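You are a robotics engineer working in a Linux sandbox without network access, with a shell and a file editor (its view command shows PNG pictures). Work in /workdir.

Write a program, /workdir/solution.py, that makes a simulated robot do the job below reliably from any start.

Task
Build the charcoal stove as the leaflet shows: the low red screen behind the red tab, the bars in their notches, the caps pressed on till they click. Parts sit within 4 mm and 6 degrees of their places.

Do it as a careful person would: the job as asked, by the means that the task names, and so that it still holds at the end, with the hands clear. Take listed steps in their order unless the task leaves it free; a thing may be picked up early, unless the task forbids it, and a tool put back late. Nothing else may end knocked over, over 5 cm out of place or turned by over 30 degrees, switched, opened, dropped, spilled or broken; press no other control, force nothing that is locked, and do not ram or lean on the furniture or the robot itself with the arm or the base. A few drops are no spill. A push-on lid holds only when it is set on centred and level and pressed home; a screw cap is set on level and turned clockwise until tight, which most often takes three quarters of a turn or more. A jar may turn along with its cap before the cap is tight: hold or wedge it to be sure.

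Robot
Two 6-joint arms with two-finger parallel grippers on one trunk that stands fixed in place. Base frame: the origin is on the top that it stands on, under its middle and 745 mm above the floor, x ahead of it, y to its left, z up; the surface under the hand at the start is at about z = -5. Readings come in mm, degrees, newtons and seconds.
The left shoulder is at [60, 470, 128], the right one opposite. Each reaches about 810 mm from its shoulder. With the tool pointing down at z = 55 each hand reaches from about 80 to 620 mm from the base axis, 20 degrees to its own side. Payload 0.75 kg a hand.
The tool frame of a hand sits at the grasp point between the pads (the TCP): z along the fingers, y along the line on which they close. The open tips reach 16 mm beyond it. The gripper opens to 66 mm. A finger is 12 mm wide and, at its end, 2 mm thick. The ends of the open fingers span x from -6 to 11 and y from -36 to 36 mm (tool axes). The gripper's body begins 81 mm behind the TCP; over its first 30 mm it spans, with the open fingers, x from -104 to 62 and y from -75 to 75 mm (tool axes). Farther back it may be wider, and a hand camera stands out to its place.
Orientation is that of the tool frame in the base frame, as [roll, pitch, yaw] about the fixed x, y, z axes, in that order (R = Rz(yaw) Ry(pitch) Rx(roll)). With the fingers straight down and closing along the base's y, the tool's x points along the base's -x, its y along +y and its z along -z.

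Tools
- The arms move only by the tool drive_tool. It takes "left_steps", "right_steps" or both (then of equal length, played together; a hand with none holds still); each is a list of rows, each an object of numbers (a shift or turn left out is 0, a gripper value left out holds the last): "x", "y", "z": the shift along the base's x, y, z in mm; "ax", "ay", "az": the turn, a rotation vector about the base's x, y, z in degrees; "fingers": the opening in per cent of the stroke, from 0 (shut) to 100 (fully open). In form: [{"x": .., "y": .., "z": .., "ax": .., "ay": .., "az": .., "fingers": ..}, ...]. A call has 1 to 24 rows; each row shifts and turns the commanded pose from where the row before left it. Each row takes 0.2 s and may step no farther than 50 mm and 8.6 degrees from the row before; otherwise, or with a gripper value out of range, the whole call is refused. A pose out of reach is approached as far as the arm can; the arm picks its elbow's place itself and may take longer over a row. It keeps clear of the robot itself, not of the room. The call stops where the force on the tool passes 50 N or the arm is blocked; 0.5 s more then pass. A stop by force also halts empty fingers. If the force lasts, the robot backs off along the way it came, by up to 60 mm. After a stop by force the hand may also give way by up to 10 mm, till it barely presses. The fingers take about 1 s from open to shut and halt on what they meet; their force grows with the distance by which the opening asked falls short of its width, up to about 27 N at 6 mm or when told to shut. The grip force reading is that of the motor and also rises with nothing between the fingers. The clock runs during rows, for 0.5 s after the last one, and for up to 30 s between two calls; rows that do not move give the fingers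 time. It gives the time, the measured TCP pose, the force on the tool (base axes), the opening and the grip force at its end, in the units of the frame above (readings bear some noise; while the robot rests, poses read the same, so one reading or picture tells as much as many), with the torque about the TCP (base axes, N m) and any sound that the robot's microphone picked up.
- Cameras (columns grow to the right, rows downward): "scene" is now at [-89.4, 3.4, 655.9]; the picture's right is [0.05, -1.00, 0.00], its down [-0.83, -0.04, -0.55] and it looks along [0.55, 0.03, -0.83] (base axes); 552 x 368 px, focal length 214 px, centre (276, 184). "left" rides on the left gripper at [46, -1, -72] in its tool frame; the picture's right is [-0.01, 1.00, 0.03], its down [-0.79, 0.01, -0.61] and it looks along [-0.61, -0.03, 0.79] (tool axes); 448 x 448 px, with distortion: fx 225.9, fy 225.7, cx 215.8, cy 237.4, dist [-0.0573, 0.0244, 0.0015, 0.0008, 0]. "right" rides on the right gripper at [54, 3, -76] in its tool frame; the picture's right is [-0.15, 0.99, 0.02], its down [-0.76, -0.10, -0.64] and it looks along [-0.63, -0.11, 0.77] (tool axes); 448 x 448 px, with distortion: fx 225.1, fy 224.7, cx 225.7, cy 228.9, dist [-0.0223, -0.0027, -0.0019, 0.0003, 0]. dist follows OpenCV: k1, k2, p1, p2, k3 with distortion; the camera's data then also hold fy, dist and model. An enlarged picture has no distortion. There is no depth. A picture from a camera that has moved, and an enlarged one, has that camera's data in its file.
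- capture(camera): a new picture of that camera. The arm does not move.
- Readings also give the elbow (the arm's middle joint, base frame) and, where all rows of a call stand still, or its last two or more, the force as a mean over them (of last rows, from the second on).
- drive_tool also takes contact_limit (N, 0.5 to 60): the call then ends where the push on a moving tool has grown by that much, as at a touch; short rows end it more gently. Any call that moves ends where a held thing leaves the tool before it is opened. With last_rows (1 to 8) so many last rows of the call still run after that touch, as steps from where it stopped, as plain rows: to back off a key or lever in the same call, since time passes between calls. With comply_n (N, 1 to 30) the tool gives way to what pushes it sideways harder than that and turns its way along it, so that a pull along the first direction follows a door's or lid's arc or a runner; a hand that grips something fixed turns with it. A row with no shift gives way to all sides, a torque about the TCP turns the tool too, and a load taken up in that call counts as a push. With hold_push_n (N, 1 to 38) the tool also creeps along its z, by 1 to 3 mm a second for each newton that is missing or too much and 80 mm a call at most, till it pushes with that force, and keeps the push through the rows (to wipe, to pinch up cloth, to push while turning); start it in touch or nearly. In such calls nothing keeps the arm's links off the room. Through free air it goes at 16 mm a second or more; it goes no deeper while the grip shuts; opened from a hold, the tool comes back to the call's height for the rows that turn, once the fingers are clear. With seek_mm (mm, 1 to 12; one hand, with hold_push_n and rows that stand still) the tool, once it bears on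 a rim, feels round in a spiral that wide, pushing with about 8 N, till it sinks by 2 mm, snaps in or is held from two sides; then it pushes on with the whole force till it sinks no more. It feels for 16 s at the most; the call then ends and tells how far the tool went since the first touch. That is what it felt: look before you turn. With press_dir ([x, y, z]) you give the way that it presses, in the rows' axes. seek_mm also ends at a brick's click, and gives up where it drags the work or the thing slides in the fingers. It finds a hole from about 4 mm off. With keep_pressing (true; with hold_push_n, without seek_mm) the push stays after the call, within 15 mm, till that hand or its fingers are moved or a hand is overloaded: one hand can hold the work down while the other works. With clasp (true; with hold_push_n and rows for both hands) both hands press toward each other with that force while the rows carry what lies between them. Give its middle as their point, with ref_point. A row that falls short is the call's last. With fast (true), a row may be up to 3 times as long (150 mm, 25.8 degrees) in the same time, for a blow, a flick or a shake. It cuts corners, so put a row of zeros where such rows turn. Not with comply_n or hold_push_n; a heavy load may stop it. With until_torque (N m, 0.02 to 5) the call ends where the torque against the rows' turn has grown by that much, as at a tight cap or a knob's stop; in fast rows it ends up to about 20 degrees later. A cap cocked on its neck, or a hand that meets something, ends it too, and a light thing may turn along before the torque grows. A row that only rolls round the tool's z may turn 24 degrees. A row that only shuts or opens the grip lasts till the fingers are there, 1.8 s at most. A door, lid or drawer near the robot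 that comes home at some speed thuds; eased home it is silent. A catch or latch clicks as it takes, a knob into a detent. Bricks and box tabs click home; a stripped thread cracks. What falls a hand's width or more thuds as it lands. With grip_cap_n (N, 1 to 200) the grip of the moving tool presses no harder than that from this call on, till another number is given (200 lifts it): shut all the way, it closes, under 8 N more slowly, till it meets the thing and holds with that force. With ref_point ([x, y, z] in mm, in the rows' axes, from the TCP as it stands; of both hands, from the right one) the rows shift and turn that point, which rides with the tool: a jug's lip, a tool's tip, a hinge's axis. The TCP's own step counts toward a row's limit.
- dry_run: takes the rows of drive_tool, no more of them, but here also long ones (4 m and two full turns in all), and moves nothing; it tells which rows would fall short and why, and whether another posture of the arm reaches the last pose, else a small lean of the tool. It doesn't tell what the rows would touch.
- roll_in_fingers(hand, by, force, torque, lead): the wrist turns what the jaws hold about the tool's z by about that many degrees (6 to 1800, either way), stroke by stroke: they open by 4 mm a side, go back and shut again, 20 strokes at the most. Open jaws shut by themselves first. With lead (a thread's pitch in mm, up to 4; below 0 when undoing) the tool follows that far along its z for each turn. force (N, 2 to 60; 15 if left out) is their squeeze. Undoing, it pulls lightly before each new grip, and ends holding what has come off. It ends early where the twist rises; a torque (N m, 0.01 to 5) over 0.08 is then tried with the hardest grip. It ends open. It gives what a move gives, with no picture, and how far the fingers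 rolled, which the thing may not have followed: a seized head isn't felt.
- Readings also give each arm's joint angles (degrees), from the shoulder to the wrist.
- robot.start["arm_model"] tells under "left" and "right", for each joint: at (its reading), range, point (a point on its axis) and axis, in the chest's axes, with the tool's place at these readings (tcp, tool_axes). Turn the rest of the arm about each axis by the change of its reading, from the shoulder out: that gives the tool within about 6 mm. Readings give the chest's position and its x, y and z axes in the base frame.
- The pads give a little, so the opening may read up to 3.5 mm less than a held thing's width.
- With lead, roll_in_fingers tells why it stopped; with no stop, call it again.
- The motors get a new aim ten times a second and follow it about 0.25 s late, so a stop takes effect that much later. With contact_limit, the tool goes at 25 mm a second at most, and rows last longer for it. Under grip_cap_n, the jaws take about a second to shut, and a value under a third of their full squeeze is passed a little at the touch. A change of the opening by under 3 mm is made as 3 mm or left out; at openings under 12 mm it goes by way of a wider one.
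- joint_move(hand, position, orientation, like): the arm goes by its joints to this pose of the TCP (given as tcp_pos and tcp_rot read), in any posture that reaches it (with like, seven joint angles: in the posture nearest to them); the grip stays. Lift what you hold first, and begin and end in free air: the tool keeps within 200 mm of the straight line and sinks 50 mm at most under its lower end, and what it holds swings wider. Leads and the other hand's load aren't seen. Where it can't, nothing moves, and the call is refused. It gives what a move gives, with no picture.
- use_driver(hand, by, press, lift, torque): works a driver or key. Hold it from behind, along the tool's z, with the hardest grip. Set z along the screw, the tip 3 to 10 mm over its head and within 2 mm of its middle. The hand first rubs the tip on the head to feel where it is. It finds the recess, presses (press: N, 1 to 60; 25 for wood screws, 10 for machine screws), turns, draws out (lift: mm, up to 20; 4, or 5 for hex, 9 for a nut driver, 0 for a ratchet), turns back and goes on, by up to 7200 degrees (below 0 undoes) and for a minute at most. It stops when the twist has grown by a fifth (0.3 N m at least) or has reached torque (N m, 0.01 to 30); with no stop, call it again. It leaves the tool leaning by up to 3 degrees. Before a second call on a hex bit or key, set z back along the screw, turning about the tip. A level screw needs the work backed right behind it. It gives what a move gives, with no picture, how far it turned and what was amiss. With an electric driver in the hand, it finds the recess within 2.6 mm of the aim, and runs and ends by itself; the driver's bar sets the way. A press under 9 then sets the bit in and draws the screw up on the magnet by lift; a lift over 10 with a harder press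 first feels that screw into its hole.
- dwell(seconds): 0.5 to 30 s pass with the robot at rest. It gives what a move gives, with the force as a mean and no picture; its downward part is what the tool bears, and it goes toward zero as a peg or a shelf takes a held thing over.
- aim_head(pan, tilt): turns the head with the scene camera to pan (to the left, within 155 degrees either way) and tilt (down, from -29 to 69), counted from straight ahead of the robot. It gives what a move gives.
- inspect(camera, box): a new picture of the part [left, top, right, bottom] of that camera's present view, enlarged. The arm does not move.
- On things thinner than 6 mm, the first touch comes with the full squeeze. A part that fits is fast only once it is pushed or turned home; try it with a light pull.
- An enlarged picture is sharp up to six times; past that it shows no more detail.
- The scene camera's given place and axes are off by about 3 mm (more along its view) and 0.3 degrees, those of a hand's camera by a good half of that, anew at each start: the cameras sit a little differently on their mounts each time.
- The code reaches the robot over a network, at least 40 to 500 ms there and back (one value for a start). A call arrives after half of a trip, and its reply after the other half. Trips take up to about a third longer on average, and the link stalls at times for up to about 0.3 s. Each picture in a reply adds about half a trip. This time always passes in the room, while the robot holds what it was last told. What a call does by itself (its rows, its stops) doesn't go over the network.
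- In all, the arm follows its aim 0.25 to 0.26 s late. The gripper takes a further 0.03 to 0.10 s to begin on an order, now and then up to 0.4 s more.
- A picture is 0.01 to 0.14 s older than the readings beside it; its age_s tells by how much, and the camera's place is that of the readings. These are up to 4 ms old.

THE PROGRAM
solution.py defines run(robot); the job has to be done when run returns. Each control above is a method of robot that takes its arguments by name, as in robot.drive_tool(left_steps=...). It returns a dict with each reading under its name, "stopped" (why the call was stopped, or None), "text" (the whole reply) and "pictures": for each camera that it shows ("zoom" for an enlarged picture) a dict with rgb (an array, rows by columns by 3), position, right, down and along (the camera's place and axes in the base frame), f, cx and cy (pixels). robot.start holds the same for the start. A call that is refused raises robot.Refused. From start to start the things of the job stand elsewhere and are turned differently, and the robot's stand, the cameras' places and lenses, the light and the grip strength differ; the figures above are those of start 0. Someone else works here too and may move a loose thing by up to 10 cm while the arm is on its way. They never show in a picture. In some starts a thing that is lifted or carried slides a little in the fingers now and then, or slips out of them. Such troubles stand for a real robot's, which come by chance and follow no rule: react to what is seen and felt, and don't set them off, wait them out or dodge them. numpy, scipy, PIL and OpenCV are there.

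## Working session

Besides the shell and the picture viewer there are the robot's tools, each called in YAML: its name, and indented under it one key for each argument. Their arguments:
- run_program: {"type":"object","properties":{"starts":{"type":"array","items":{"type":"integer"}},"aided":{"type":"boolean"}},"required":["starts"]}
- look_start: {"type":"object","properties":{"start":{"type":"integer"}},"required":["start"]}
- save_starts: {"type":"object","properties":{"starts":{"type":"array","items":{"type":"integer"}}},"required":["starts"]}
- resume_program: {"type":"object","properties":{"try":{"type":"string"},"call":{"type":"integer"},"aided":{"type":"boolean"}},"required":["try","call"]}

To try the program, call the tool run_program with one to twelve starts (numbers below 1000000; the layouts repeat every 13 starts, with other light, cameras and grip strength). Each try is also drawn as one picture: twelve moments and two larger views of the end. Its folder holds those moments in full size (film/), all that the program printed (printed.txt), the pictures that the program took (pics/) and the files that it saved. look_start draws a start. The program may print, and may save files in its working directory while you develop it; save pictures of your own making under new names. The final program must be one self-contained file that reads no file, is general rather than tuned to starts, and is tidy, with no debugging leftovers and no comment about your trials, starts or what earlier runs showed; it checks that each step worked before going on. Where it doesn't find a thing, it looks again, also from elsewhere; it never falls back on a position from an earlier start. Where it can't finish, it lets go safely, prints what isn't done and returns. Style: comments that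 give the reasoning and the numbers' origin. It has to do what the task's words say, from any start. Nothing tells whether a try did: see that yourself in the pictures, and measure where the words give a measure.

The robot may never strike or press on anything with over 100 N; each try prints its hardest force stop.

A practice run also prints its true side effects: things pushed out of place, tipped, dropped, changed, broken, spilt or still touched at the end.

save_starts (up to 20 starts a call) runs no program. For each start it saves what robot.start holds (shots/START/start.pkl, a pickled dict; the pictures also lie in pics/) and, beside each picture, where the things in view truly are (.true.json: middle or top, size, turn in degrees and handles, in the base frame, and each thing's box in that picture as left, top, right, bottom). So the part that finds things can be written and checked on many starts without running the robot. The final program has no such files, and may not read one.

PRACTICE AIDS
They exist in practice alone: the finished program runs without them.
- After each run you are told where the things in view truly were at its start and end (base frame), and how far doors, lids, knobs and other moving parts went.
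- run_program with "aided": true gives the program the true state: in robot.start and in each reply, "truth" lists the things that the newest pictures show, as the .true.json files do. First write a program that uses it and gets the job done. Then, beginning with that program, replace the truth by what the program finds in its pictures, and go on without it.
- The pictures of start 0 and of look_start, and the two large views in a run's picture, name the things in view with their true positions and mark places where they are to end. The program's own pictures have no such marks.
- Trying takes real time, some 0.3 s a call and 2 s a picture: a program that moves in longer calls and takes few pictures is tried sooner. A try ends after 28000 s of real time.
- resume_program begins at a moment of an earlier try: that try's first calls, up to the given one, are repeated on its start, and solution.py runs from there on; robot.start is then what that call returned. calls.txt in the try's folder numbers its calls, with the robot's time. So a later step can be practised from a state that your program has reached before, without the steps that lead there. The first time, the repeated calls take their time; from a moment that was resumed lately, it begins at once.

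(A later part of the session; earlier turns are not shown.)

View /workdir/m1.png

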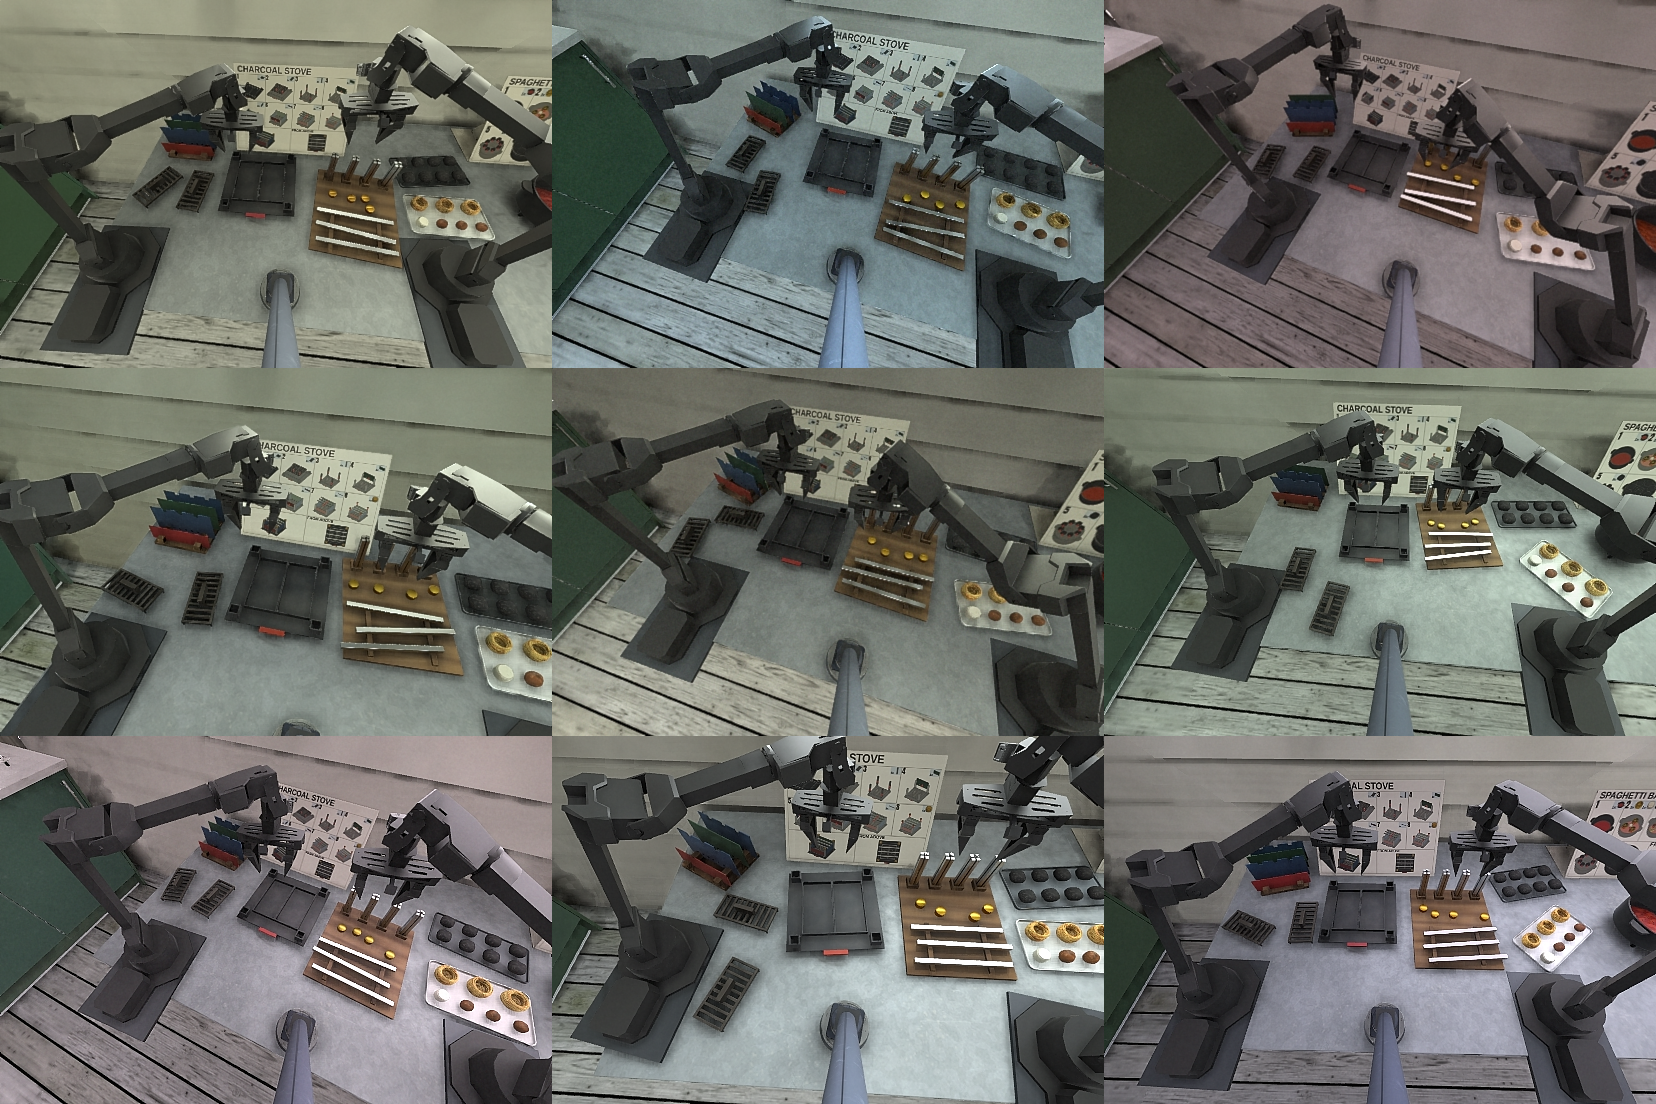

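View /workdir/m2.png

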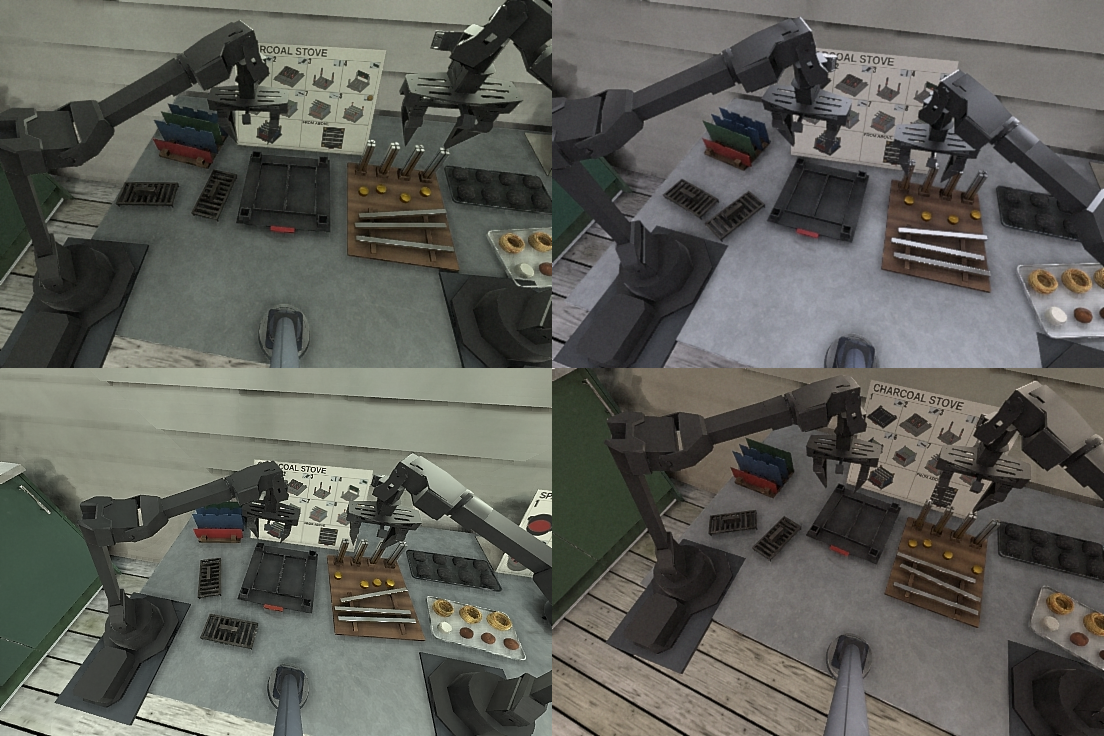

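```bash
cd /workdir; cat > solution.py <<'E'
import numpy as np, json, pickle
def proj(p,P):
    d=np.array(P,float)-np.array(p['position'])
    z=d@np.array(p['along'])
    return p['cx']+p['f']*(d@np.array(p['right']))/z, p['cy']+p['f']*(d@np.array(p['down']))/z
def run(robot):
    print(json.dumps(robot.start.get('truth')))
    r=robot.drive_tool(left_steps=[dict(x=-10,y=40,z=15)]*10,right_steps=[dict(x=-10,y=-30,z=10)]*10)
    print(r['text']); print(r.keys()); print({k:(v.keys()) for k,v in r['pictures'].items()})
    r=robot.capture(camera='scene')
    print(r['text']); print(json.dumps(r.get('truth')))
    p=r['pictures']['scene']
    for box in [(228,60,360,156),(228,60,294,110),(290,60,356,110),(228,100,294,156),(290,100,356,156),(212,145,302,225),(130,160,220,220),(155,105,230,165),(305,150,410,270),(320,148,380,208)]:
        r=robot.inspect(camera='scene',box=list(box))
        z=r['pictures']['zoom']; print({k:v for k,v in z.items() if k!='rgb'},z['rgb'].shape)
    print(r['text'])
E
```

```text
(no output)
```

run_program:
  starts: [0]
  aided: true

```text
start 0: the program ran to its end; ended at 5 s after 12 calls; force stops 0; side effects: none; picture: runs/002_start0/film.png
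truly, at the start (base frame, mm): coal grate middle [310.0, 311.0, 15.0], turned 82.0 degrees; coal grate middle [321.0, 451.0, 15.0], turned 56.0 degrees; low screen middle [478.0, 376.0, 34.0], turned 86.0 degrees; notched screen middle [516.0, 374.0, 57.0], turned -94.0 degrees; notched screen middle [600.0, 367.0, 57.0], turned -94.0 degrees; tall screen middle [558.0, 370.0, 57.0], turned -94.0 degrees; grooved post middle [388.0, -165.0, 72.0], turned 81.0 degrees; grooved post middle [377.0, -229.0, 72.0], turned 81.0 degrees; grooved post middle [367.0, -293.0, 72.0], turned 81.0 degrees; grooved post middle [357.0, -357.0, 72.0], turned -6.0 degrees; pot bar middle [127.0, -221.0, 20.0], turned 81.0 degrees; pot bar middle [170.0, -224.0, 20.0], turned 76.0 degrees; pot bar middle [225.0, -231.0, 20.0], turned 80.0 degrees; post cap middle [313.0, -172.0, 14.0], turned -133.0 degrees; post cap middle [295.0, -235.0, 14.0], turned -114.0 degrees; post cap middle [297.0, -282.0, 14.0], turned 138.0 degrees
truly, at the end (base frame, mm): coal grate middle [310.0, 311.0, 15.0], turned 82.0 degrees; coal grate middle [321.0, 451.0, 15.0], turned 56.0 degrees; low screen middle [478.0, 376.0, 34.0], turned 86.0 degrees; notched screen middle [516.0, 374.0, 57.0], turned -94.0 degrees; notched screen middle [600.0, 367.0, 57.0], turned -94.0 degrees; tall screen middle [558.0, 370.0, 57.0], turned -94.0 degrees; grooved post middle [388.0, -165.0, 72.0], turned 81.0 degrees; grooved post middle [377.0, -229.0, 72.0], turned 81.0 degrees; grooved post middle [367.0, -293.0, 72.0], turned 81.0 degrees; grooved post middle [357.0, -357.0, 72.0], turned -6.0 degrees; pot bar middle [127.0, -221.0, 20.0], turned 81.0 degrees; pot bar middle [170.0, -224.0, 20.0], turned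 76.0 degrees; pot bar middle [225.0, -231.0, 20.0], turned 80.0 degrees; post cap middle [313.0, -172.0, 14.0], turned -133.0 degrees; post cap middle [295.0, -235.0, 14.0], turned -114.0 degrees; post cap middle [297.0, -282.0, 14.0], turned 138.0 degrees
position': array([-89.4,   3.4, 655.9]), 'right': array([ 0.0474, -0.9989,  0.    ]), 'down': array([-0.8317, -0.0395, -0.5538]), 'along': array([ 0.5532,  0.0262, -0.8326]), 'f': 821.8, 'cx': 207.0, 'cy': 475.3, 'age_s': 0.027} (368, 552, 3)
{'position': array([-89.4,   3.4, 655.9]), 'right': array([ 0.0474, -0.9989,  0.    ]), 'down': array([-0.8317, -0.0395, -0.5538]), 'along': array([ 0.5532,  0.0262, -0.8326]), 'f': 1577.9, 'cx': 386.4, 'cy': 912.6, 'age_s': 0.04} (368, 552, 3)
{'position': array([-89.4,   3.4, 655.9]), 'right': array([ 0.0474, -0.9989,  0.    ]), 'down': array([-0.8317, -0.0395, -0.5538]), 'along': array([ 0.5532,  0.0262, -0.8326]), 'f': 1577.9, 'cx': -69.9, 'cy': 912.6, 'age_s': 0.042} (368, 552, 3)
{'position': array([-89.4,   3.4, 655.9]), 'right': array([ 0.0474, -0.9989,  0.    ]), 'down': array([-0.8317, -0.0395, -0.5538]), 'along': array([ 0.5532,  0.0262, -0.8326]), 'f': 1408.8, 'cx': 374.6, 'cy': 552.0, 'age_s': 0.045} (368, 552, 3)
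{'position': array([-89.4,   3.4, 655.9]), 'right': array([ 0.0474, -0.9989,  0.    ]), 'down': array([-0.8317, -0.0395, -0.5538]), 'along': array([ 0.5532,  0.0262, -0.8326]), 'f': 1408.8, 'cx': -32.9, 'cy': 552.0, 'age_s': 0.024} (368, 552, 3)
{'position': array([-89.4,   3.4, 655.9]), 'right': array([ 0.0474, -0.9989,  0.    ]), 'down': array([-0.8317, -0.0395, -0.5538]), 'along': array([ 0.5532,  0.0262, -0.8326]), 'f': 986.2, 'cx': 363.4, 'cy': 179.4, 'age_s': 0.036} (368, 552, 3)
{'position': array([-89.4,   3.4, 655.9]), 'right': array([ 0.0474, -0.9989,  0.    ]), 'down': array([-0.8317, -0.0395, -0.5538]), 'along': array([ 0.5532,  0.0262, -0.8326]), 'f': 1314.9, 'cx': 895.5, 'cy': 147.2, 'age_s': 0.039} (368, 552, 3)
{'position': array([-89.4,   3.4, 655.9]), 'right': array([ 0.0474, -0.9989,  0.    ]), 'down': array([-0.8317, -0.0395, -0.5538]), 'along': array([ 0.5532,  0.0262, -0.8326]), 'f': 1314.9, 'cx': 788.1, 'cy': 484.5, 'age_s': 0.041} (368, 552, 3)
{'position': array([-89.4,   3.4, 655.9]), 'right': array([ 0.0474, -0.9989,  0.    ]), 'down': array([-0.8317, -0.0395, -0.5538]), 'along': array([ 0.5532,  0.0262, -0.8326]), 'f': 657.4, 'cx': 26.1, 'cy': 104.3, 'age_s': 0.044} (368, 552, 3)
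{'position': array([-89.4,   3.4, 655.9]), 'right': array([ 0.0474, -0.9989,  0.    ]), 'down': array([-0.8317, -0.0395, -0.5538]), 'along': array([ 0.5532,  0.0262, -0.8326]), 'f': 1314.9, 'cx': -177.9, 'cy': 220.8, 'age_s': 0.023} (368, 552, 3)
6.13 times; it has an f, cx and cy of its own
```

```bash
cd /workdir; ls -R runs/002_start0; cat runs/002_start0/printed.txt | cut -c1-3000; cat runs/002_start0/calls.txt; cat > mont.py <<'E'
import sys
from PIL import Image
def mont(files,out,cols=3,scale=1):
    ims=[Image.open(f).convert('RGB') if isinstance(f,str) else Image.fromarray(f) for f in files]
    w=max(i.width for i in ims);h=max(i.height for i in ims)
    W=Image.new('RGB',(w*min(cols,len(ims)),h*((len(ims)+cols-1)//cols)))
    for i,im in enumerate(ims): W.paste(im,(w*(i%cols),h*(i//cols)))
    if scale!=1: W=W.resize((int(W.width*scale),int(W.height*scale)),Image.LANCZOS)
    W.save(out)
if __name__=='__main__':
    mont(sys.argv[4:],sys.argv[1],int(sys.argv[2]),float(sys.argv[3]))
E
```

```text
runs/002_start0:
calls.txt
film
film.png
pics
printed.txt
solution.py

runs/002_start0/film:
00_0s.png
01_0s.png
02_0s.png
03_3s.png
04_3s.png
05_3s.png
06_3s.png
07_3s.png
08_3s.png
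09_5s.png
10_5s.png
11_5s.png

runs/002_start0/pics:
000_left.json
000_left.png
000_right.json
000_right.png
000_scene.json
000_scene.png
002_scene.json
002_scene.png
003_zoom.json
003_zoom.png
004_zoom.json
004_zoom.png
005_zoom.json
005_zoom.png
006_zoom.json
006_zoom.png
007_zoom.json
007_zoom.png
008_zoom.json
008_zoom.png
009_zoom.json
009_zoom.png
010_zoom.json
010_zoom.png
011_zoom.json
011_zoom.png
012_zoom.json
012_zoom.png
[{"name": "coal grate", "centre": [310.0, 311.0, 15.0], "size": [78.0, 162.0, 40.0], "yaw": 82.0, "tilt": 0, "foot_top_z": [-5.0, 35.0]}, {"name": "coal grate", "centre": [321.0, 451.0, 15.0], "size": [78.0, 162.0, 40.0], "yaw": 56.0, "tilt": 0, "foot_top_z": [-5.0, 35.0]}, {"name": "low screen", "centre": [478.0, 376.0, 34.0], "size": [199.0, 2.0, 52.0], "yaw": 86.0, "tilt": 0, "foot_top_z": [8.0, 60.0]}, {"name": "notched screen", "centre": [516.0, 374.0, 57.0], "size": [199.0, 2.0, 99.0], "yaw": -94.0, "tilt": 3, "foot_top_z": [8.0, 107.0]}, {"name": "notched screen", "centre": [600.0, 367.0, 57.0], "size": [199.0, 2.0, 99.0], "yaw": -94.0, "tilt": 3, "foot_top_z": [8.0, 107.0]}, {"name": "tall screen", "centre": [558.0, 370.0, 57.0], "size": [199.0, 2.0, 99.0], "yaw": -94.0, "tilt": 3, "foot_top_z": [8.0, 107.0]}, {"name": "grooved post", "centre": [388.0, -165.0, 72.0], "size": [21.0, 21.0, 134.0], "yaw": 81.0, "tilt": 0, "foot_top_z": [6.0, 139.0]}, {"name": "grooved post", "centre": [377.0, -229.0, 72.0], "size": [21.0, 21.0, 134.0], "yaw": 81.0, "tilt": 0, "foot_top_z": [6.0, 139.0]}, {"name": "grooved post", "centre": [367.0, -293.0, 72.0], "size": [21.0, 21.0, 134.0], "yaw": 81.0, "tilt": 0, "foot_top_z": [6.0, 139.0]}, {"name": "grooved post", "centre": [357.0, -357.0, 72.0], "size": [21.0, 21.0, 134.0], "yaw": -6.0, "tilt": 0, "foot_top_z":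 [6.0, 139.0]}, {"name": "pot bar", "centre": [127.0, -221.0, 20.0], "size": [240.0, 13.0, 13.0], "yaw": 81.0, "tilt": 0, "foot_top_z": [14.0, 26.0]}, {"name": "pot bar", "centre": [170.0, -224.0, 20.0], "size": [240.0, 13.0, 13.0], "yaw": 76.0, "tilt": 0, "foot_top_z": [14.0, 26.0]}, {"name": "pot bar", "centre": [225.0, -231.0, 20.0], "size": [240.0, 13.0, 13.0], "yaw": 80.0, "tilt": 0, "foot_top_z": [14.0, 26.0]}, {"name": "post cap", "centre": [313.0, -172.0, 14.0], "size": [27.0, 27.0, 17.0], "yaw": -133.0, "tilt": 0, "foot_top_z": [6.0, 22.0]}, {"name": "post cap", "centre": [295.0, -235.0, 14.0], "size": [27.0, 27.0, 17.0], "yaw": -114.0, "tilt": 0, "foot_top_z": [6.0, 22.0]}, {"name": "post cap", "centre": [297.0, -282.0, 14.0], "size": [27.0, 27.0, 17.0], "yaw": 138.0, "tilt": 0, "foot_top_z": [6.0, 22.0]}]
time_s: 2.6
left_tcp_pos: [225.2, 533.5, 370.1]
left_tcp_rot: [-179.7, -0.6, 179.8]
left_force: [-4.9, -1.6, -7.6]
left_moment: [0.18, -0.23, 0.03]
left_grip_width: 66.1
left_grasp_force: 0.0
left_joint angles: [-21.1, -26.8, 0.0, 87.4, 0.1, 120.1, -21.3]
left_elbow: [-16.1, 441.0, 422.8]
right_tcp_pos: [206.1, -477.7, 389.6]
right_tcp_rot: [179.9, -0.9, -179.8]
right_force: [0.9, 1.4, -5.5]
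right_moment: [-0.01, -0.3, 0.04]
right_grip_width: 66.1
right_grasp_force: 0.1
right_joint angles: [-3.1, -29.7, 0.0, 85.0, 0.1, 125.7, -3.3]
right_elbow: [-36.9, -465.0, 418.0]
right hand out of reach, approached as far as the arm can: row 10 (row 10: joint 5 at its end (1 is at the shoulder); short by 8.0 mm and 0.0 degrees)
left joints allow a turn about the tool's z of: [150.0, -190.0]
right joints allow a turn about the tool's z of: [180.0, -170.0]
chest position: [0.1, 0.1, 128.0]
chest axes: [[1.0, 0.0, 0.0], [0.0, 1.0, 0.0], [0.0, 0.0, 1.0]]
head pan, tilt: [2.7, 56.4]
dict_keys(['stopped', 'text', 'time_s', 'left_tcp_pos', 'left_tcp_rot', 'left_force', 'left_moment', 'left_grip_width', 'left_grasp_force', 'left_joint angles', 'left_elbow', 'right_tcp_pos', 'right_tcp_rot', 'right_force', 'right_moment', 'right_grip_width', 'right_grasp_force', 'right_joint angles', 'right_elbow', 'right hand out of reach, approached as far as the arm can', "left joints allow a turn about the tool's z of", "right joints allow a turn about the tool's z of", 'chest position', 'chest axes', 'head pan, tilt', 'truth', 'pictures'])
{}
taken
[{"name": "coal grate", "centre": [310.0, 311.0, 15.0], "size": [78.0, 162.0, 40.0], "yaw": 82.0, "tilt": 0, "foot_top_z": [-5.0, 35.0]}, {"name": "coal grate", "centre": [321.0, 451.0, 15.0], "size": [78.0, 162.0, 40.0], "yaw": 56.0, "tilt": 0, "foot_top_z": [-5.0, 35.0]}, {"name": "low screen", "centre": [478.0, 376.0, 34.0], "size": [199.0, 2.0, 52.0], "yaw": 86.0, "tilt": 0, "foot_top_z": [8.0, 60.0]}, {"name": "notched screen", "centre": [516.0, 374.0, 57.0], "size": [199.0, 2.0, 99.0], "yaw": -94.0, "tilt": 3, "foot_top_z": [8.0, 107.0]}, {"name": "notched screen", "centre": [600.0, 367.0, 57.0], "size": [199.0, 2.0, 99.0], "yaw": -94.0, "tilt":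 3, "foot_top_z": [8.0, 107.0]}, {"name": "tall screen", "centre": [558.0, 370.0, 57.0], "size": [199.0, 2.0, 99.0], "yaw": -94.0, "tilt": 3, "foot_top_z": [8.0, 107.0]}, {"name": "grooved post", "centre": [388.0, -165.0, 72.0], "size": [21.0, 21.0, 134.0], "yaw": 81.0, "tilt": 0, "foot_top_z": [6.0, 139.0]}, {"name": "grooved post", "centre": [377.0, -229.0, 72.0], "size": [21.0, 21.0, 134.0], "yaw": 81.0, "tilt": 0, "foot_top_z": [6.0, 139.0]}, {"name": "grooved post", "centre": [367.0, -293.0, 72.0], "size": [21.0, 21.0, 134.0], "yaw": 81.0, "tilt": 0, "foot_top_z": [6.0, 139.0]}, {"name": "grooved post", "centre": [357.0, -357.0, 72.0], "size": [21.0, 21.0, 134.0], "yaw": -6.0, "tilt": 0, "foot_top_z": [6.0, 139.0]}, {"name": "pot bar", "centre": [127.0, -221.0, 20.0], "size": [240.0, 13.0, 13.0], "yaw": 81.0, "tilt": 0, "foot_top_z": [14.0, 26.0]}, {"name": "pot bar", "centre": [170.0, -224.0, 20.0], "size": [240.0, 13.0, 13.0], "yaw": 76.0, "tilt": 0, "foot_top_z": [14.0, 26.0]}, {"name": "pot bar", "centre": [225.0, -231.0, 20.0], "size": [240.0, 13.0, 13.0], "yaw": 80.0, "tilt": 0, "foot_top_z": [14.0, 26.0]}, {"name": "post cap", "centre": [313.0, -172.0, 14.0], "size": [27.0, 27.0, 17.0], "yaw": -133.0, "tilt": 0, "foot_top_z": [6.0, 22.0]}, {"name": "post cap", "centre": [295.0, -235.0, 14.0], "size": [27.0, 27.0, 17.0], "yaw": -114.0, "tilt": 0, "foot_top_z": [6.0, 22.0]}, {"name": "post cap", "centre": [297.0, -282.0, 14.0], "size": [27.0, 27.0, 17.0], "yaw": 138.0, "tilt": 0, "foot_top_z": [6.0, 22.0]}]
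{'position': array([-89.4,   3.4, 655.9]), 'right': array([ 0.0474, -0.9989,  0.    ]), 'down': array([-0.8317, -0.0395, -0.5538]), 'along': array([ 0.5532,  0.0262, -0.8326]), 'f': 821.8, 'cx': 207.0, 'cy': 475.3, 'age_s': 0.027} (368, 552, 3)
{'position': array([-89.4,   3.4, 655.9]), 'right': array([ 0.0474, -0.9989,  0.    ]), 'down': array([-0.8317, -0.0395, -0.5538]), 'along': array([ 0.5532,  0.0262, -0.8326]), 'f': 1577.9, 'cx': 386.4, 'cy': 912.6, 'age_s': 0.04} (368, 552, 3)
{'position': array([-89.4,   3.4, 655.9]), 'right': array([ 0.0474, -0.9989,  0.    ]), 'down': array([-0.8317, -0.0395, -0.5538]), 'along': array([ 0.5532,  0.0262, -0.8326]), 'f': 1577.9, 'cx': -69.9, 'cy': 912.6, 'age_s': 0.042} (368, 552, 3)
{'position': array([-89.4,   3.4, 655.9]), 'right': array([ 0.0474, -0.9989,  0.    ]), 'down': array([-0.8317, -0.0395, -0.5538]), 'along': array([ 0.5532,  0.0262, -0.8326]), 'f': 1408.8, 'cx': 374.6, 'cy': 552.0, 'age_s': 0.045} (368, 552, 3)
{'position': array([-89.4,   3.4, 655.9]), 'right': array([ 0.0474, -0.9989,  0.    ]), 'down': array([-0.8317, -0.0395, -0.5538]), 'along': array([ 0.5532,  0.0262, -0.8326]), 'f': 1408.8, 'cx': -32.9, 'cy': 552.0, 'age_s': 0.024} (368, 552, 3)
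{'position': array([-89.4,   3.4, 655.9]), 'right': array([ 0.0474, -0.9989,  0.    ]), 'down': array([-0.8317, -0.0395, -0.5538]), 'along': array([ 0.5532,  0.0262, -0.8326]), 'f': 986.2, 'cx': 363.4, 'cy': 179.4, 'age_s': 0.036} (368, 552, 3)
{'position': array([-89.4,   3.4, 655.9]), 'right': array([ 0.0474, -0.9989,  0.    ]), 'down': array([-0.8317, -0.0395, -0.5538]), 'along': array([ 0.5532,  0.0262, -0.8326]), 'f': 1314.9, 'cx': 895.5, 'cy': 147.2, 'age_s': 0.039} (368, 552, 3)
{'position': array([-89.4,   3.4, 655.9]), 'right': array([ 0.0474, -0.9989,  0.    ]), 'down': array([-0.8317, -0.0395, -0.5538]), 'along': array([ 0.5532,  0.0262, -0.8326]), 'f': 1314.9, 'cx': 788.1, 'cy': 484.5, 'age_s': 0.041} (368, 552, 3)
{'position': array([-89.4,   3.4, 655.9]), 'right': array([ 0.0474, -0.9989,  0.    ]), 'down': array([-0.8317, -0.0395, -0.5538]), 'along': array([ 0.5532,  0.0262, -0.8326]), 'f': 657.4, 'cx': 26.1, 'cy': 104.3, 'age_s': 0.044} (368, 552, 3)
{'position': array([-89.4,   3.4, 655.9]), 'right': array([ 0.0474, -0.9989,  0.    ]), 'down': array([-0.8317, -0.0395, -0.5538]), 'along': array([ 0.5532,  0.0262, -0.8326]), 'f': 1314.9, 'cx': -177.9, 'cy': 220.8, 'age_s': 0.023} (368, 552, 3)
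6.13 times; it has an f, cx and cy of its own
1 2.6 s drive_tool
2 2.7 s capture
3 2.9 s inspect
4 3.0 s inspect
5 3.2 s inspect
6 3.4 s inspect
7 3.6 s inspect
8 3.8 s inspect
9 3.9 s inspect
10 4.1 s inspect
11 4.3 s inspect
12 4.4 s inspect
```

View /workdir/runs/002_start0/film.png

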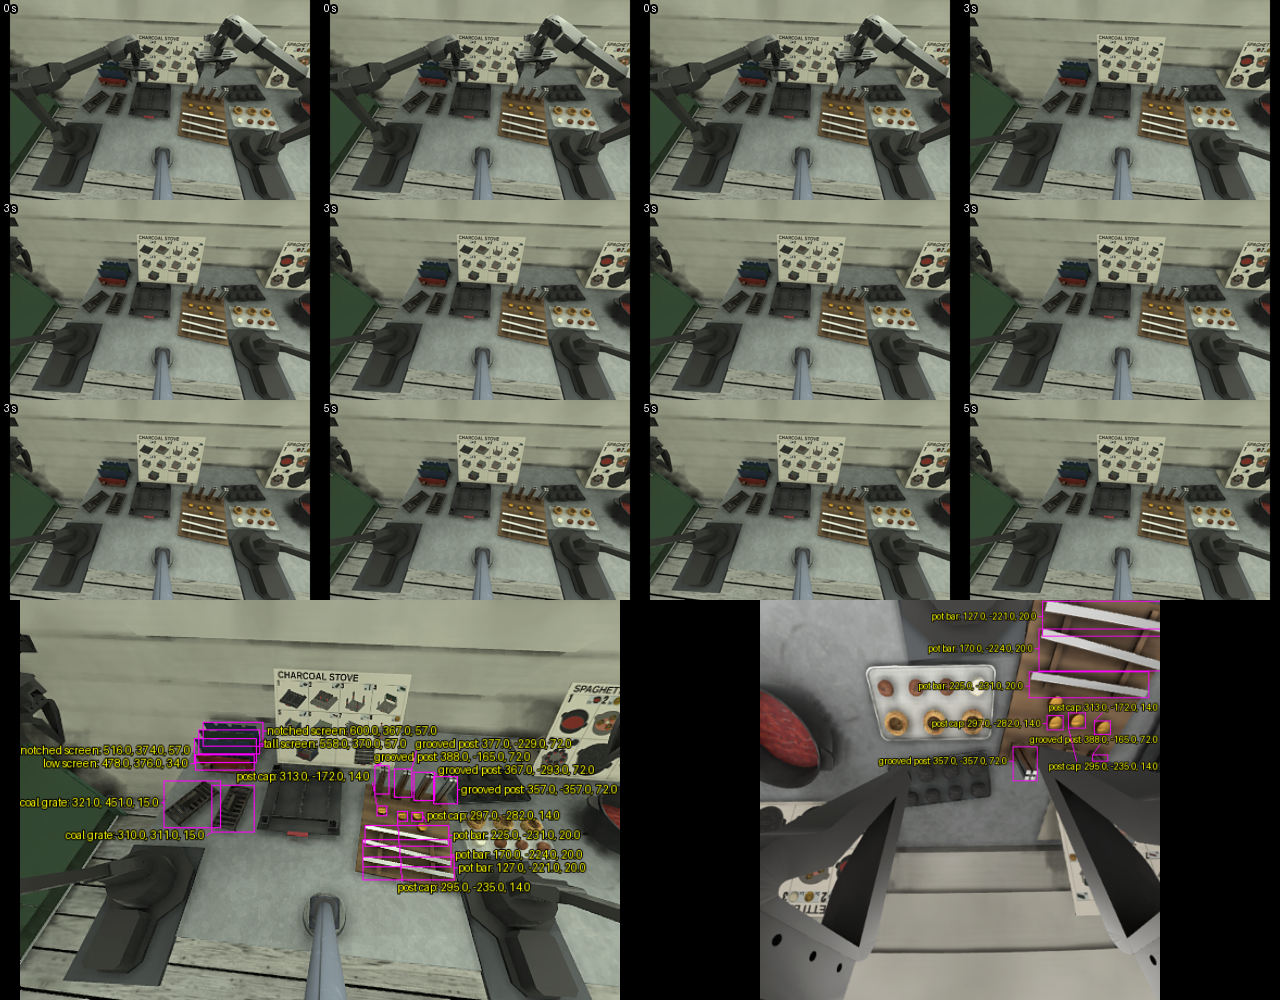

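```bash
cd /workdir; P=runs/002_start0/pics; python3 mont.py m1.png 2 1.5 $P/00[4567]_zoom.png;  python3 mont.py m2.png 2 1.4 $P/00[389]_zoom.png $P/01[012]_zoom.png
```

```text
(no output)
```

View /workdir/m1.png

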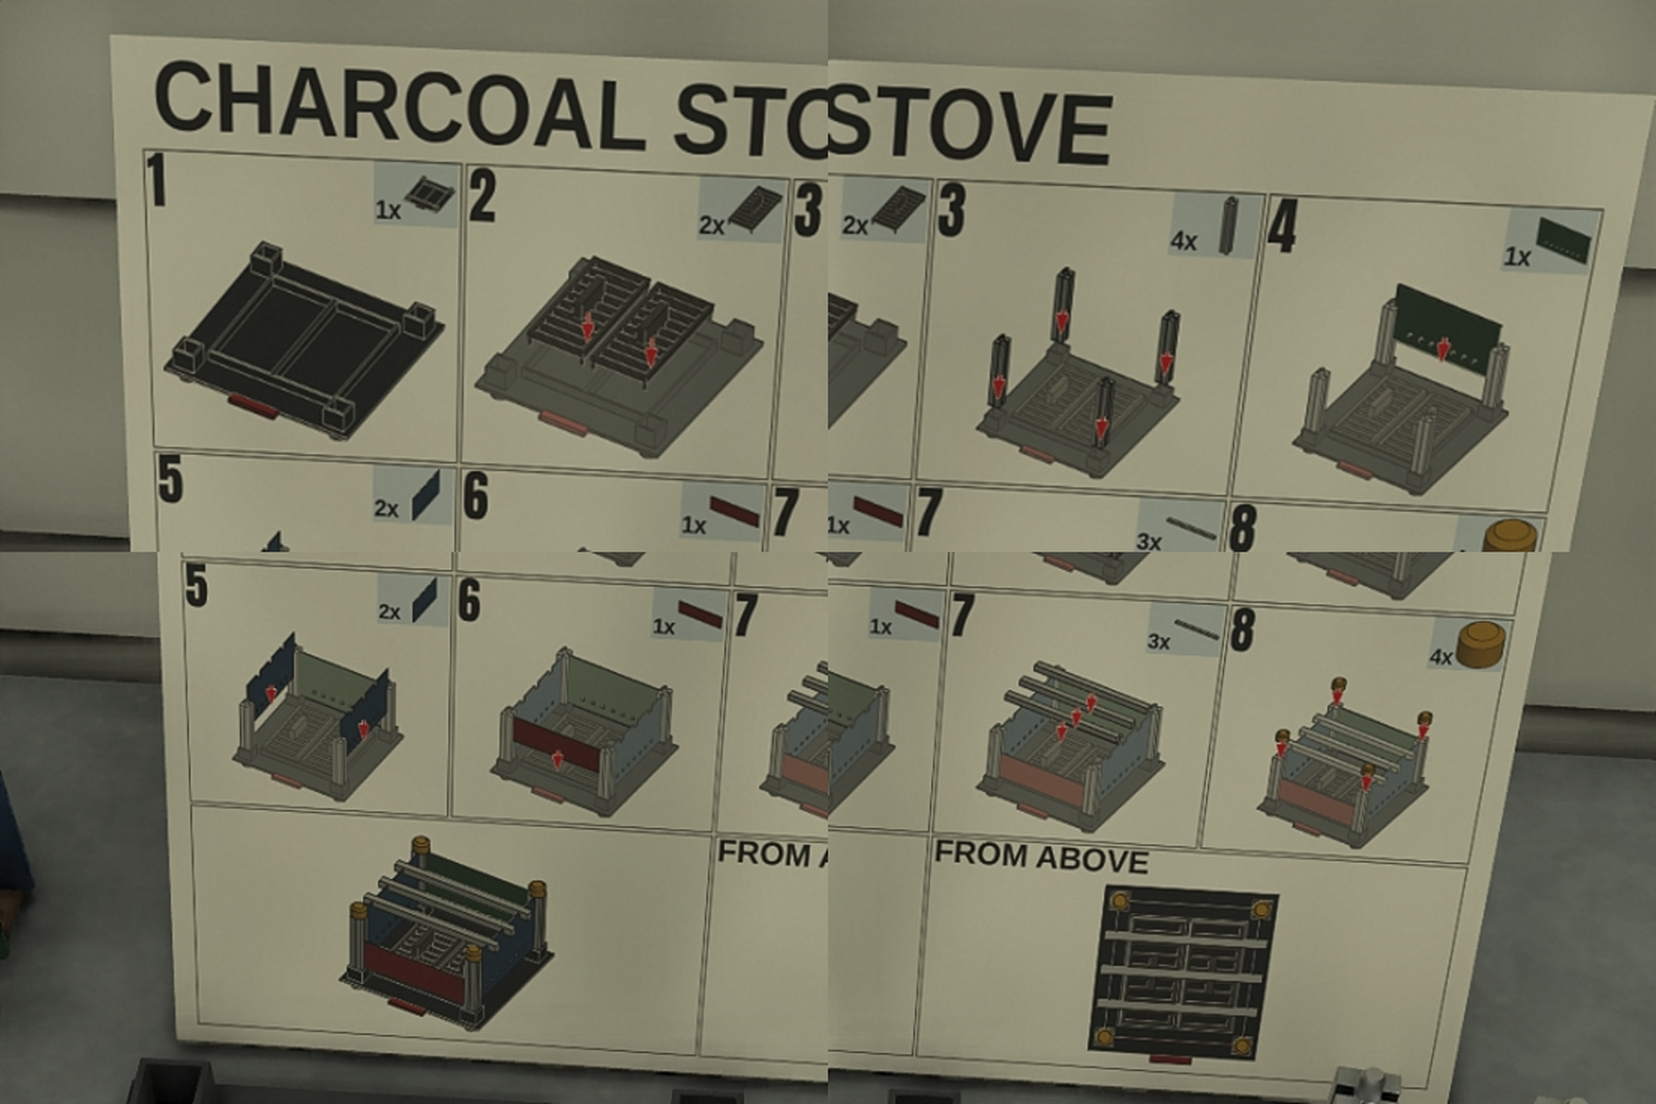

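View /workdir/m2.png

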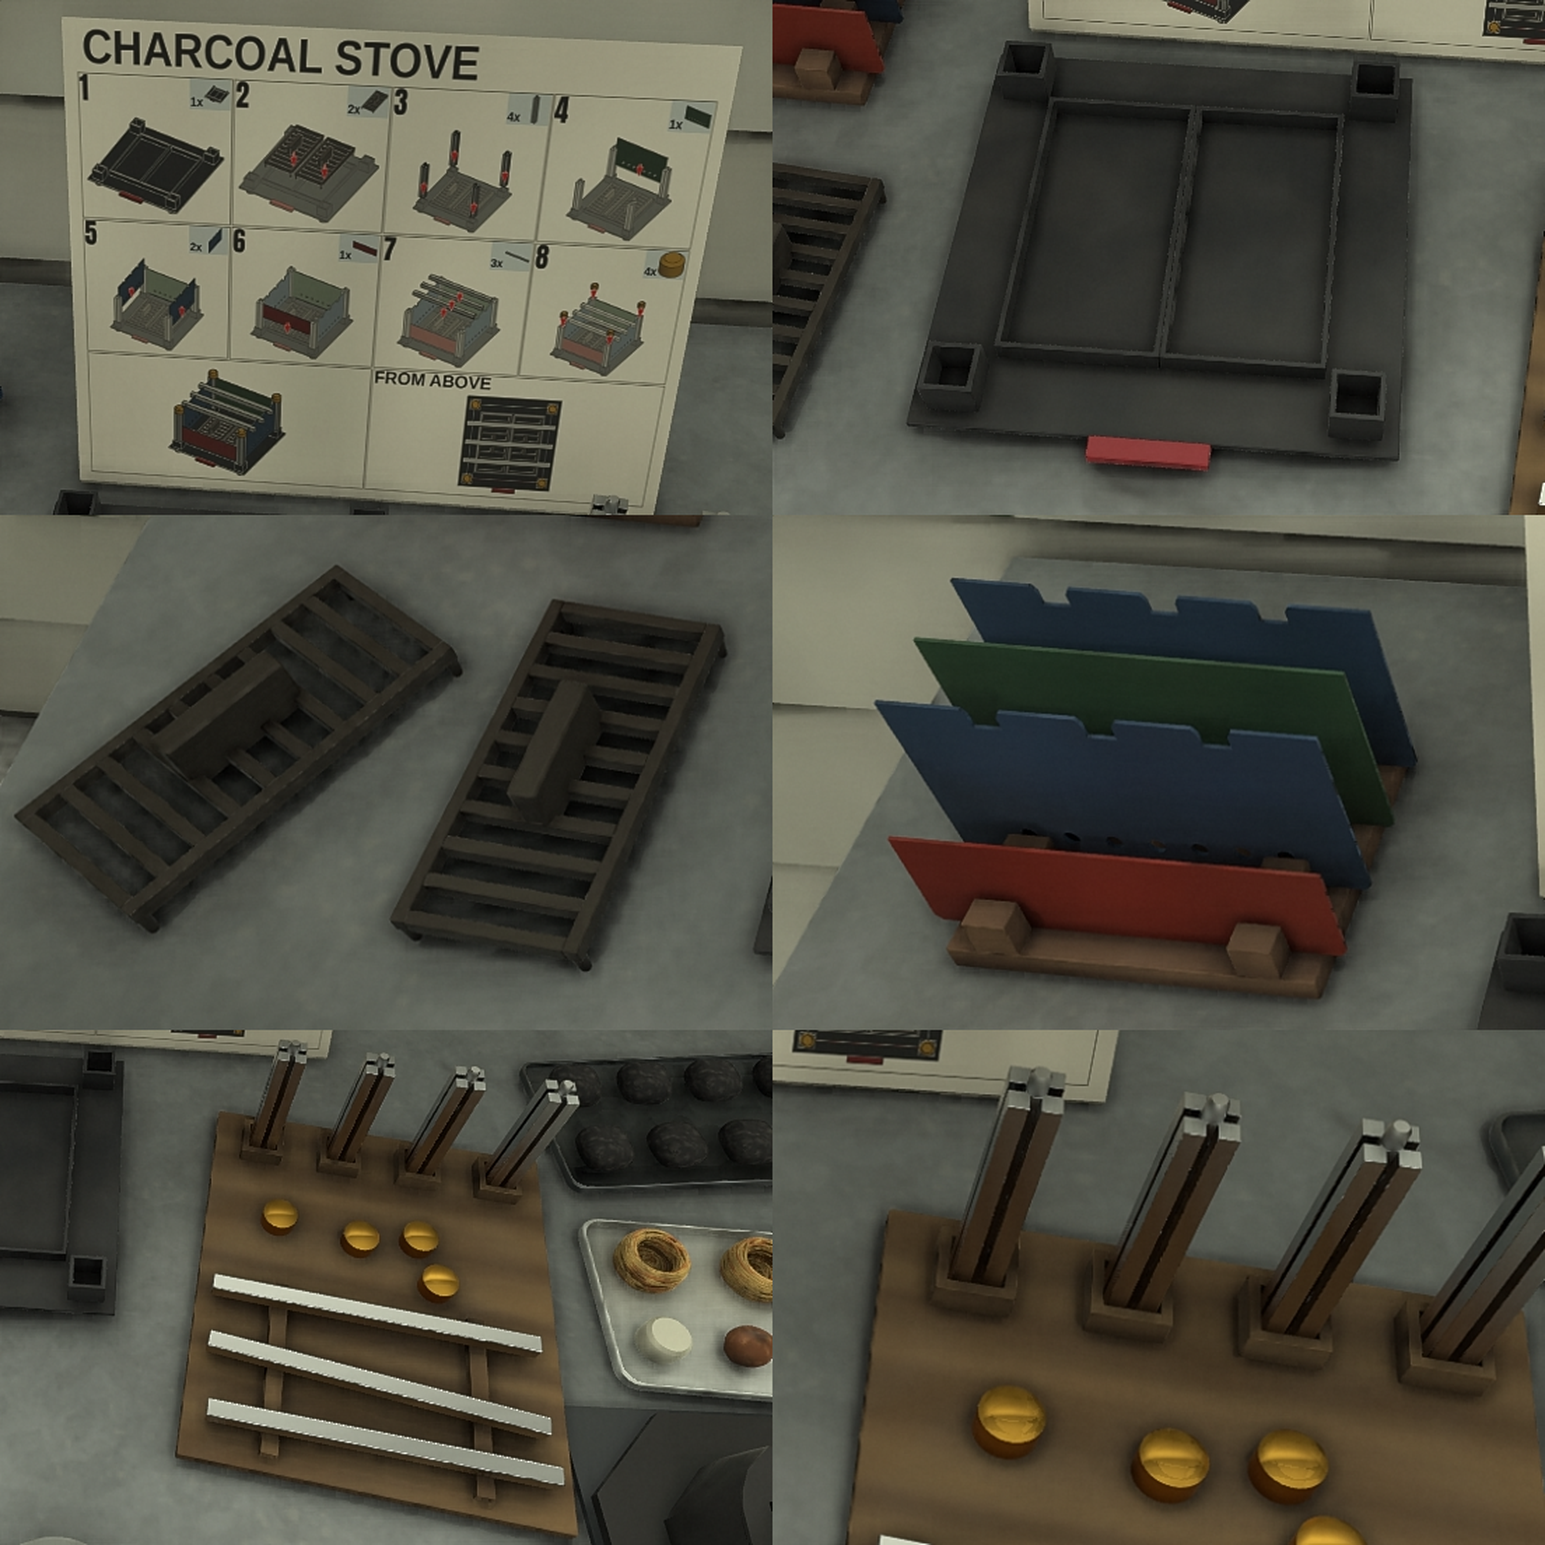

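```bash
cd /workdir
cat > solution.py <<'E'
import numpy as np, json, pickle
def run(robot):
    log=[]
    def go(rows,**k):
        r=robot.drive_tool(left_steps=rows,**k)
        print(rows[0],len(rows),r['time_s'],r['left_tcp_pos'],r['left_tcp_rot'],r['left_joint angles'],r['left_force'],r['stopped'])
        return r
    for i in range(3): go([dict(x=0)])
    for ax in 'xyz':
        for i in range(8): go([{ax:1}])
        for i in range(10): go([{ax:-1}])
    for ax in ['az','ay']:
        for i in range(6): go([{ax:.5}])
        for i in range(8): go([{ax:-.5}])
    r=robot.dwell(seconds=5);print(r['text'])
    r=robot.dry_run(left_steps=[dict(x=300),dict(ay=-40)]);print(r)
    r=robot.joint_move(hand='left',position=[300,200,200],orientation=[180,0,180]);print(r['text'])
    for i in range(2): go([dict(x=0)])
    import os,sys
    print(os.getcwd(),os.cpu_count())
E
```

```text
(no output)
```

run_program:
  starts: [13]

```text
start 13: the program ran to its end; ended at 90 s after 90 calls; force stops 0; side effects: none; picture: runs/003_start13/film.png
truly, at the start (base frame, mm): coal grate middle [310.0, 311.0, 15.0], turned 82.0 degrees; coal grate middle [321.0, 451.0, 15.0], turned 56.0 degrees; low screen middle [478.0, 376.0, 34.0], turned 86.0 degrees; notched screen middle [516.0, 374.0, 57.0], turned -94.0 degrees; notched screen middle [600.0, 367.0, 57.0], turned -94.0 degrees; tall screen middle [558.0, 370.0, 57.0], turned -94.0 degrees; grooved post middle [388.0, -165.0, 72.0], turned 81.0 degrees; grooved post middle [377.0, -229.0, 72.0], turned 81.0 degrees; grooved post middle [367.0, -293.0, 72.0], turned 81.0 degrees; grooved post middle [357.0, -357.0, 72.0], turned -6.0 degrees; pot bar middle [127.0, -221.0, 20.0],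 turned 81.0 degrees; pot bar middle [170.0, -224.0, 20.0], turned 76.0 degrees; pot bar middle [225.0, -231.0, 20.0], turned 80.0 degrees; post cap middle [313.0, -172.0, 14.0], turned -133.0 degrees; post cap middle [295.0, -235.0, 14.0], turned -114.0 degrees; post cap middle [297.0, -282.0, 14.0], turned 138.0 degrees
truly, at the end (base frame, mm): coal grate middle [310.0, 311.0, 15.0], turned 82.0 degrees; coal grate middle [321.0, 451.0, 15.0], turned 56.0 degrees; low screen middle [478.0, 376.0, 34.0], turned 86.0 degrees; notched screen middle [516.0, 374.0, 57.0], turned -94.0 degrees; notched screen middle [600.0, 367.0, 57.0], turned -94.0 degrees; tall screen middle [558.0, 370.0, 57.0], turned -94.0 degrees; grooved post middle [388.0, -165.0, 72.0], turned 81.0 degrees; grooved post middle [377.0, -229.0, 72.0], turned 81.0 degrees; grooved post middle [367.0, -293.0, 72.0], turned 81.0 degrees; grooved post middle [357.0, -357.0, 72.0], turned -6.0 degrees; pot bar middle [127.0, -221.0, 20.0], turned 81.0 degrees; pot bar middle [170.0, -224.0, 20.0], turned 76.0 degrees; pot bar middle [225.0, -231.0, 20.0], turned 80.0 degrees; post cap middle [313.0, -172.0, 14.0], turned -133.0 degrees; post cap middle [295.0, -235.0, 14.0], turned -114.0 degrees; post cap middle [297.0, -282.0, 14.0], turned 138.0 degrees
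ay': -0.5} 1 79.1 [326.8, 128.5, 237.9] [178.9, -0.6, 178.9] [52.1, 16.0, 0.0, 66.8, -0.3, 98.5, 51.0] [9.0, -10.8, 4.4] None
{'ay': -0.5} 1 80.0 [326.7, 128.5, 237.5] [178.6, -0.2, 178.9] [52.3, 16.0, 0.0, 66.9, -0.7, 98.4, 51.1] [10.5, -12.3, 5.1] None
time_s: 85.8
left_tcp_pos: [326.7, 128.5, 237.5]
left_tcp_rot: [178.6, -0.2, 178.9]
left_force: [10.0, -12.2, 5.1]
left_mean force: [10.09, -12.79, 5.88]
left_moment: [0.16, 0.26, -0.01]
left_grip_width: 66.0
left_grasp_force: 0.0
left_joint angles: [52.4, 16.0, 0.0, 66.9, -0.7, 98.4, 51.1]
left_elbow: [145.0, 359.0, 399.9]
right_tcp_pos: [315.0, -160.1, 238.1]
right_tcp_rot: [-179.2, -0.5, -179.8]
right_force: [0.3, 0.2, -0.2]
right_mean force: [0.54, 0.25, 0.05]
right_moment: [0.09, 0.03, 0.03]
right_grip_width: 66.0
right_grasp_force: 0.1
right_joint angles: [50.6, 8.9, 0.0, 76.8, -0.1, 95.2, 50.4]
right_elbow: [127.0, -388.9, 415.1]
chest position: [0.1, 0.1, 128.0]
chest axes: [[1.0, 0.0, 0.0], [0.0, 1.0, 0.0], [0.0, 0.0, 1.0]]
head pan, tilt: [9.3, 58.9]
{'stopped': None, 'text': 'left hand would fall short: row 1, 2 (row 1: the arm is stretched; short by 174.0 mm and 0.0 degrees; no clear posture reaches the last pose from here; it does with the tool turned by [-1.0, -30.0, 0.0] degrees about the base axes)', 'left hand would fall short': 'row 1, 2 (row 1: the arm is stretched; short by 174.0 mm and 0.0 degrees; no clear posture reaches the last pose from here; it does with the tool turned by [-1.0, -30.0, 0.0] degrees about the base axes)', 'pictures': {}}
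time_s: 87.5
left_tcp_pos: [300.5, 198.4, 191.7]
left_tcp_rot: [178.6, -0.8, 179.9]
left_force: [7.2, -9.9, 2.9]
left_moment: [0.26, 0.1, -0.01]
left_grip_width: 66.0
left_grasp_force: 0.1
left_joint angles: [48.7, 2.0, 0.0, 94.5, -0.3, 85.0, 48.5]
left_elbow: [106.0, 417.2, 426.0]
right_tcp_pos: [315.0, -160.1, 238.1]
right_tcp_rot: [-179.2, -0.5, -179.8]
right_force: [0.8, 0.5, 0.7]
right_moment: [0.1, 0.0, 0.02]
right_grip_width: 66.0
right_grasp_force: 0.1
right_joint angles: [50.6, 8.9, 0.0, 76.8, -0.1, 95.2, 50.4]
right_elbow: [127.0, -388.9, 415.1]
chest position: [0.1, 0.1, 128.0]
chest axes: [[1.0, 0.0, 0.0], [0.0, 1.0, 0.0], [0.0, 0.0, 1.0]]
head pan, tilt: [9.3, 58.9]
{'x': 0} 1 88.4 [300.3, 198.9, 191.0] [178.7, -0.9, 179.9] [48.6, 2.0, 0.0, 94.7, -0.2, 84.9, 48.4] [7.7, -8.8, 3.6] None
{'x': 0} 1 89.4 [300.3, 198.9, 191.0] [178.7, -0.9, 179.9] [48.6, 2.0, 0.0, 94.7, -0.2, 84.9, 48.4] [7.1, -9.0, 2.3] None
/workdir/runs/003_start13 2
```

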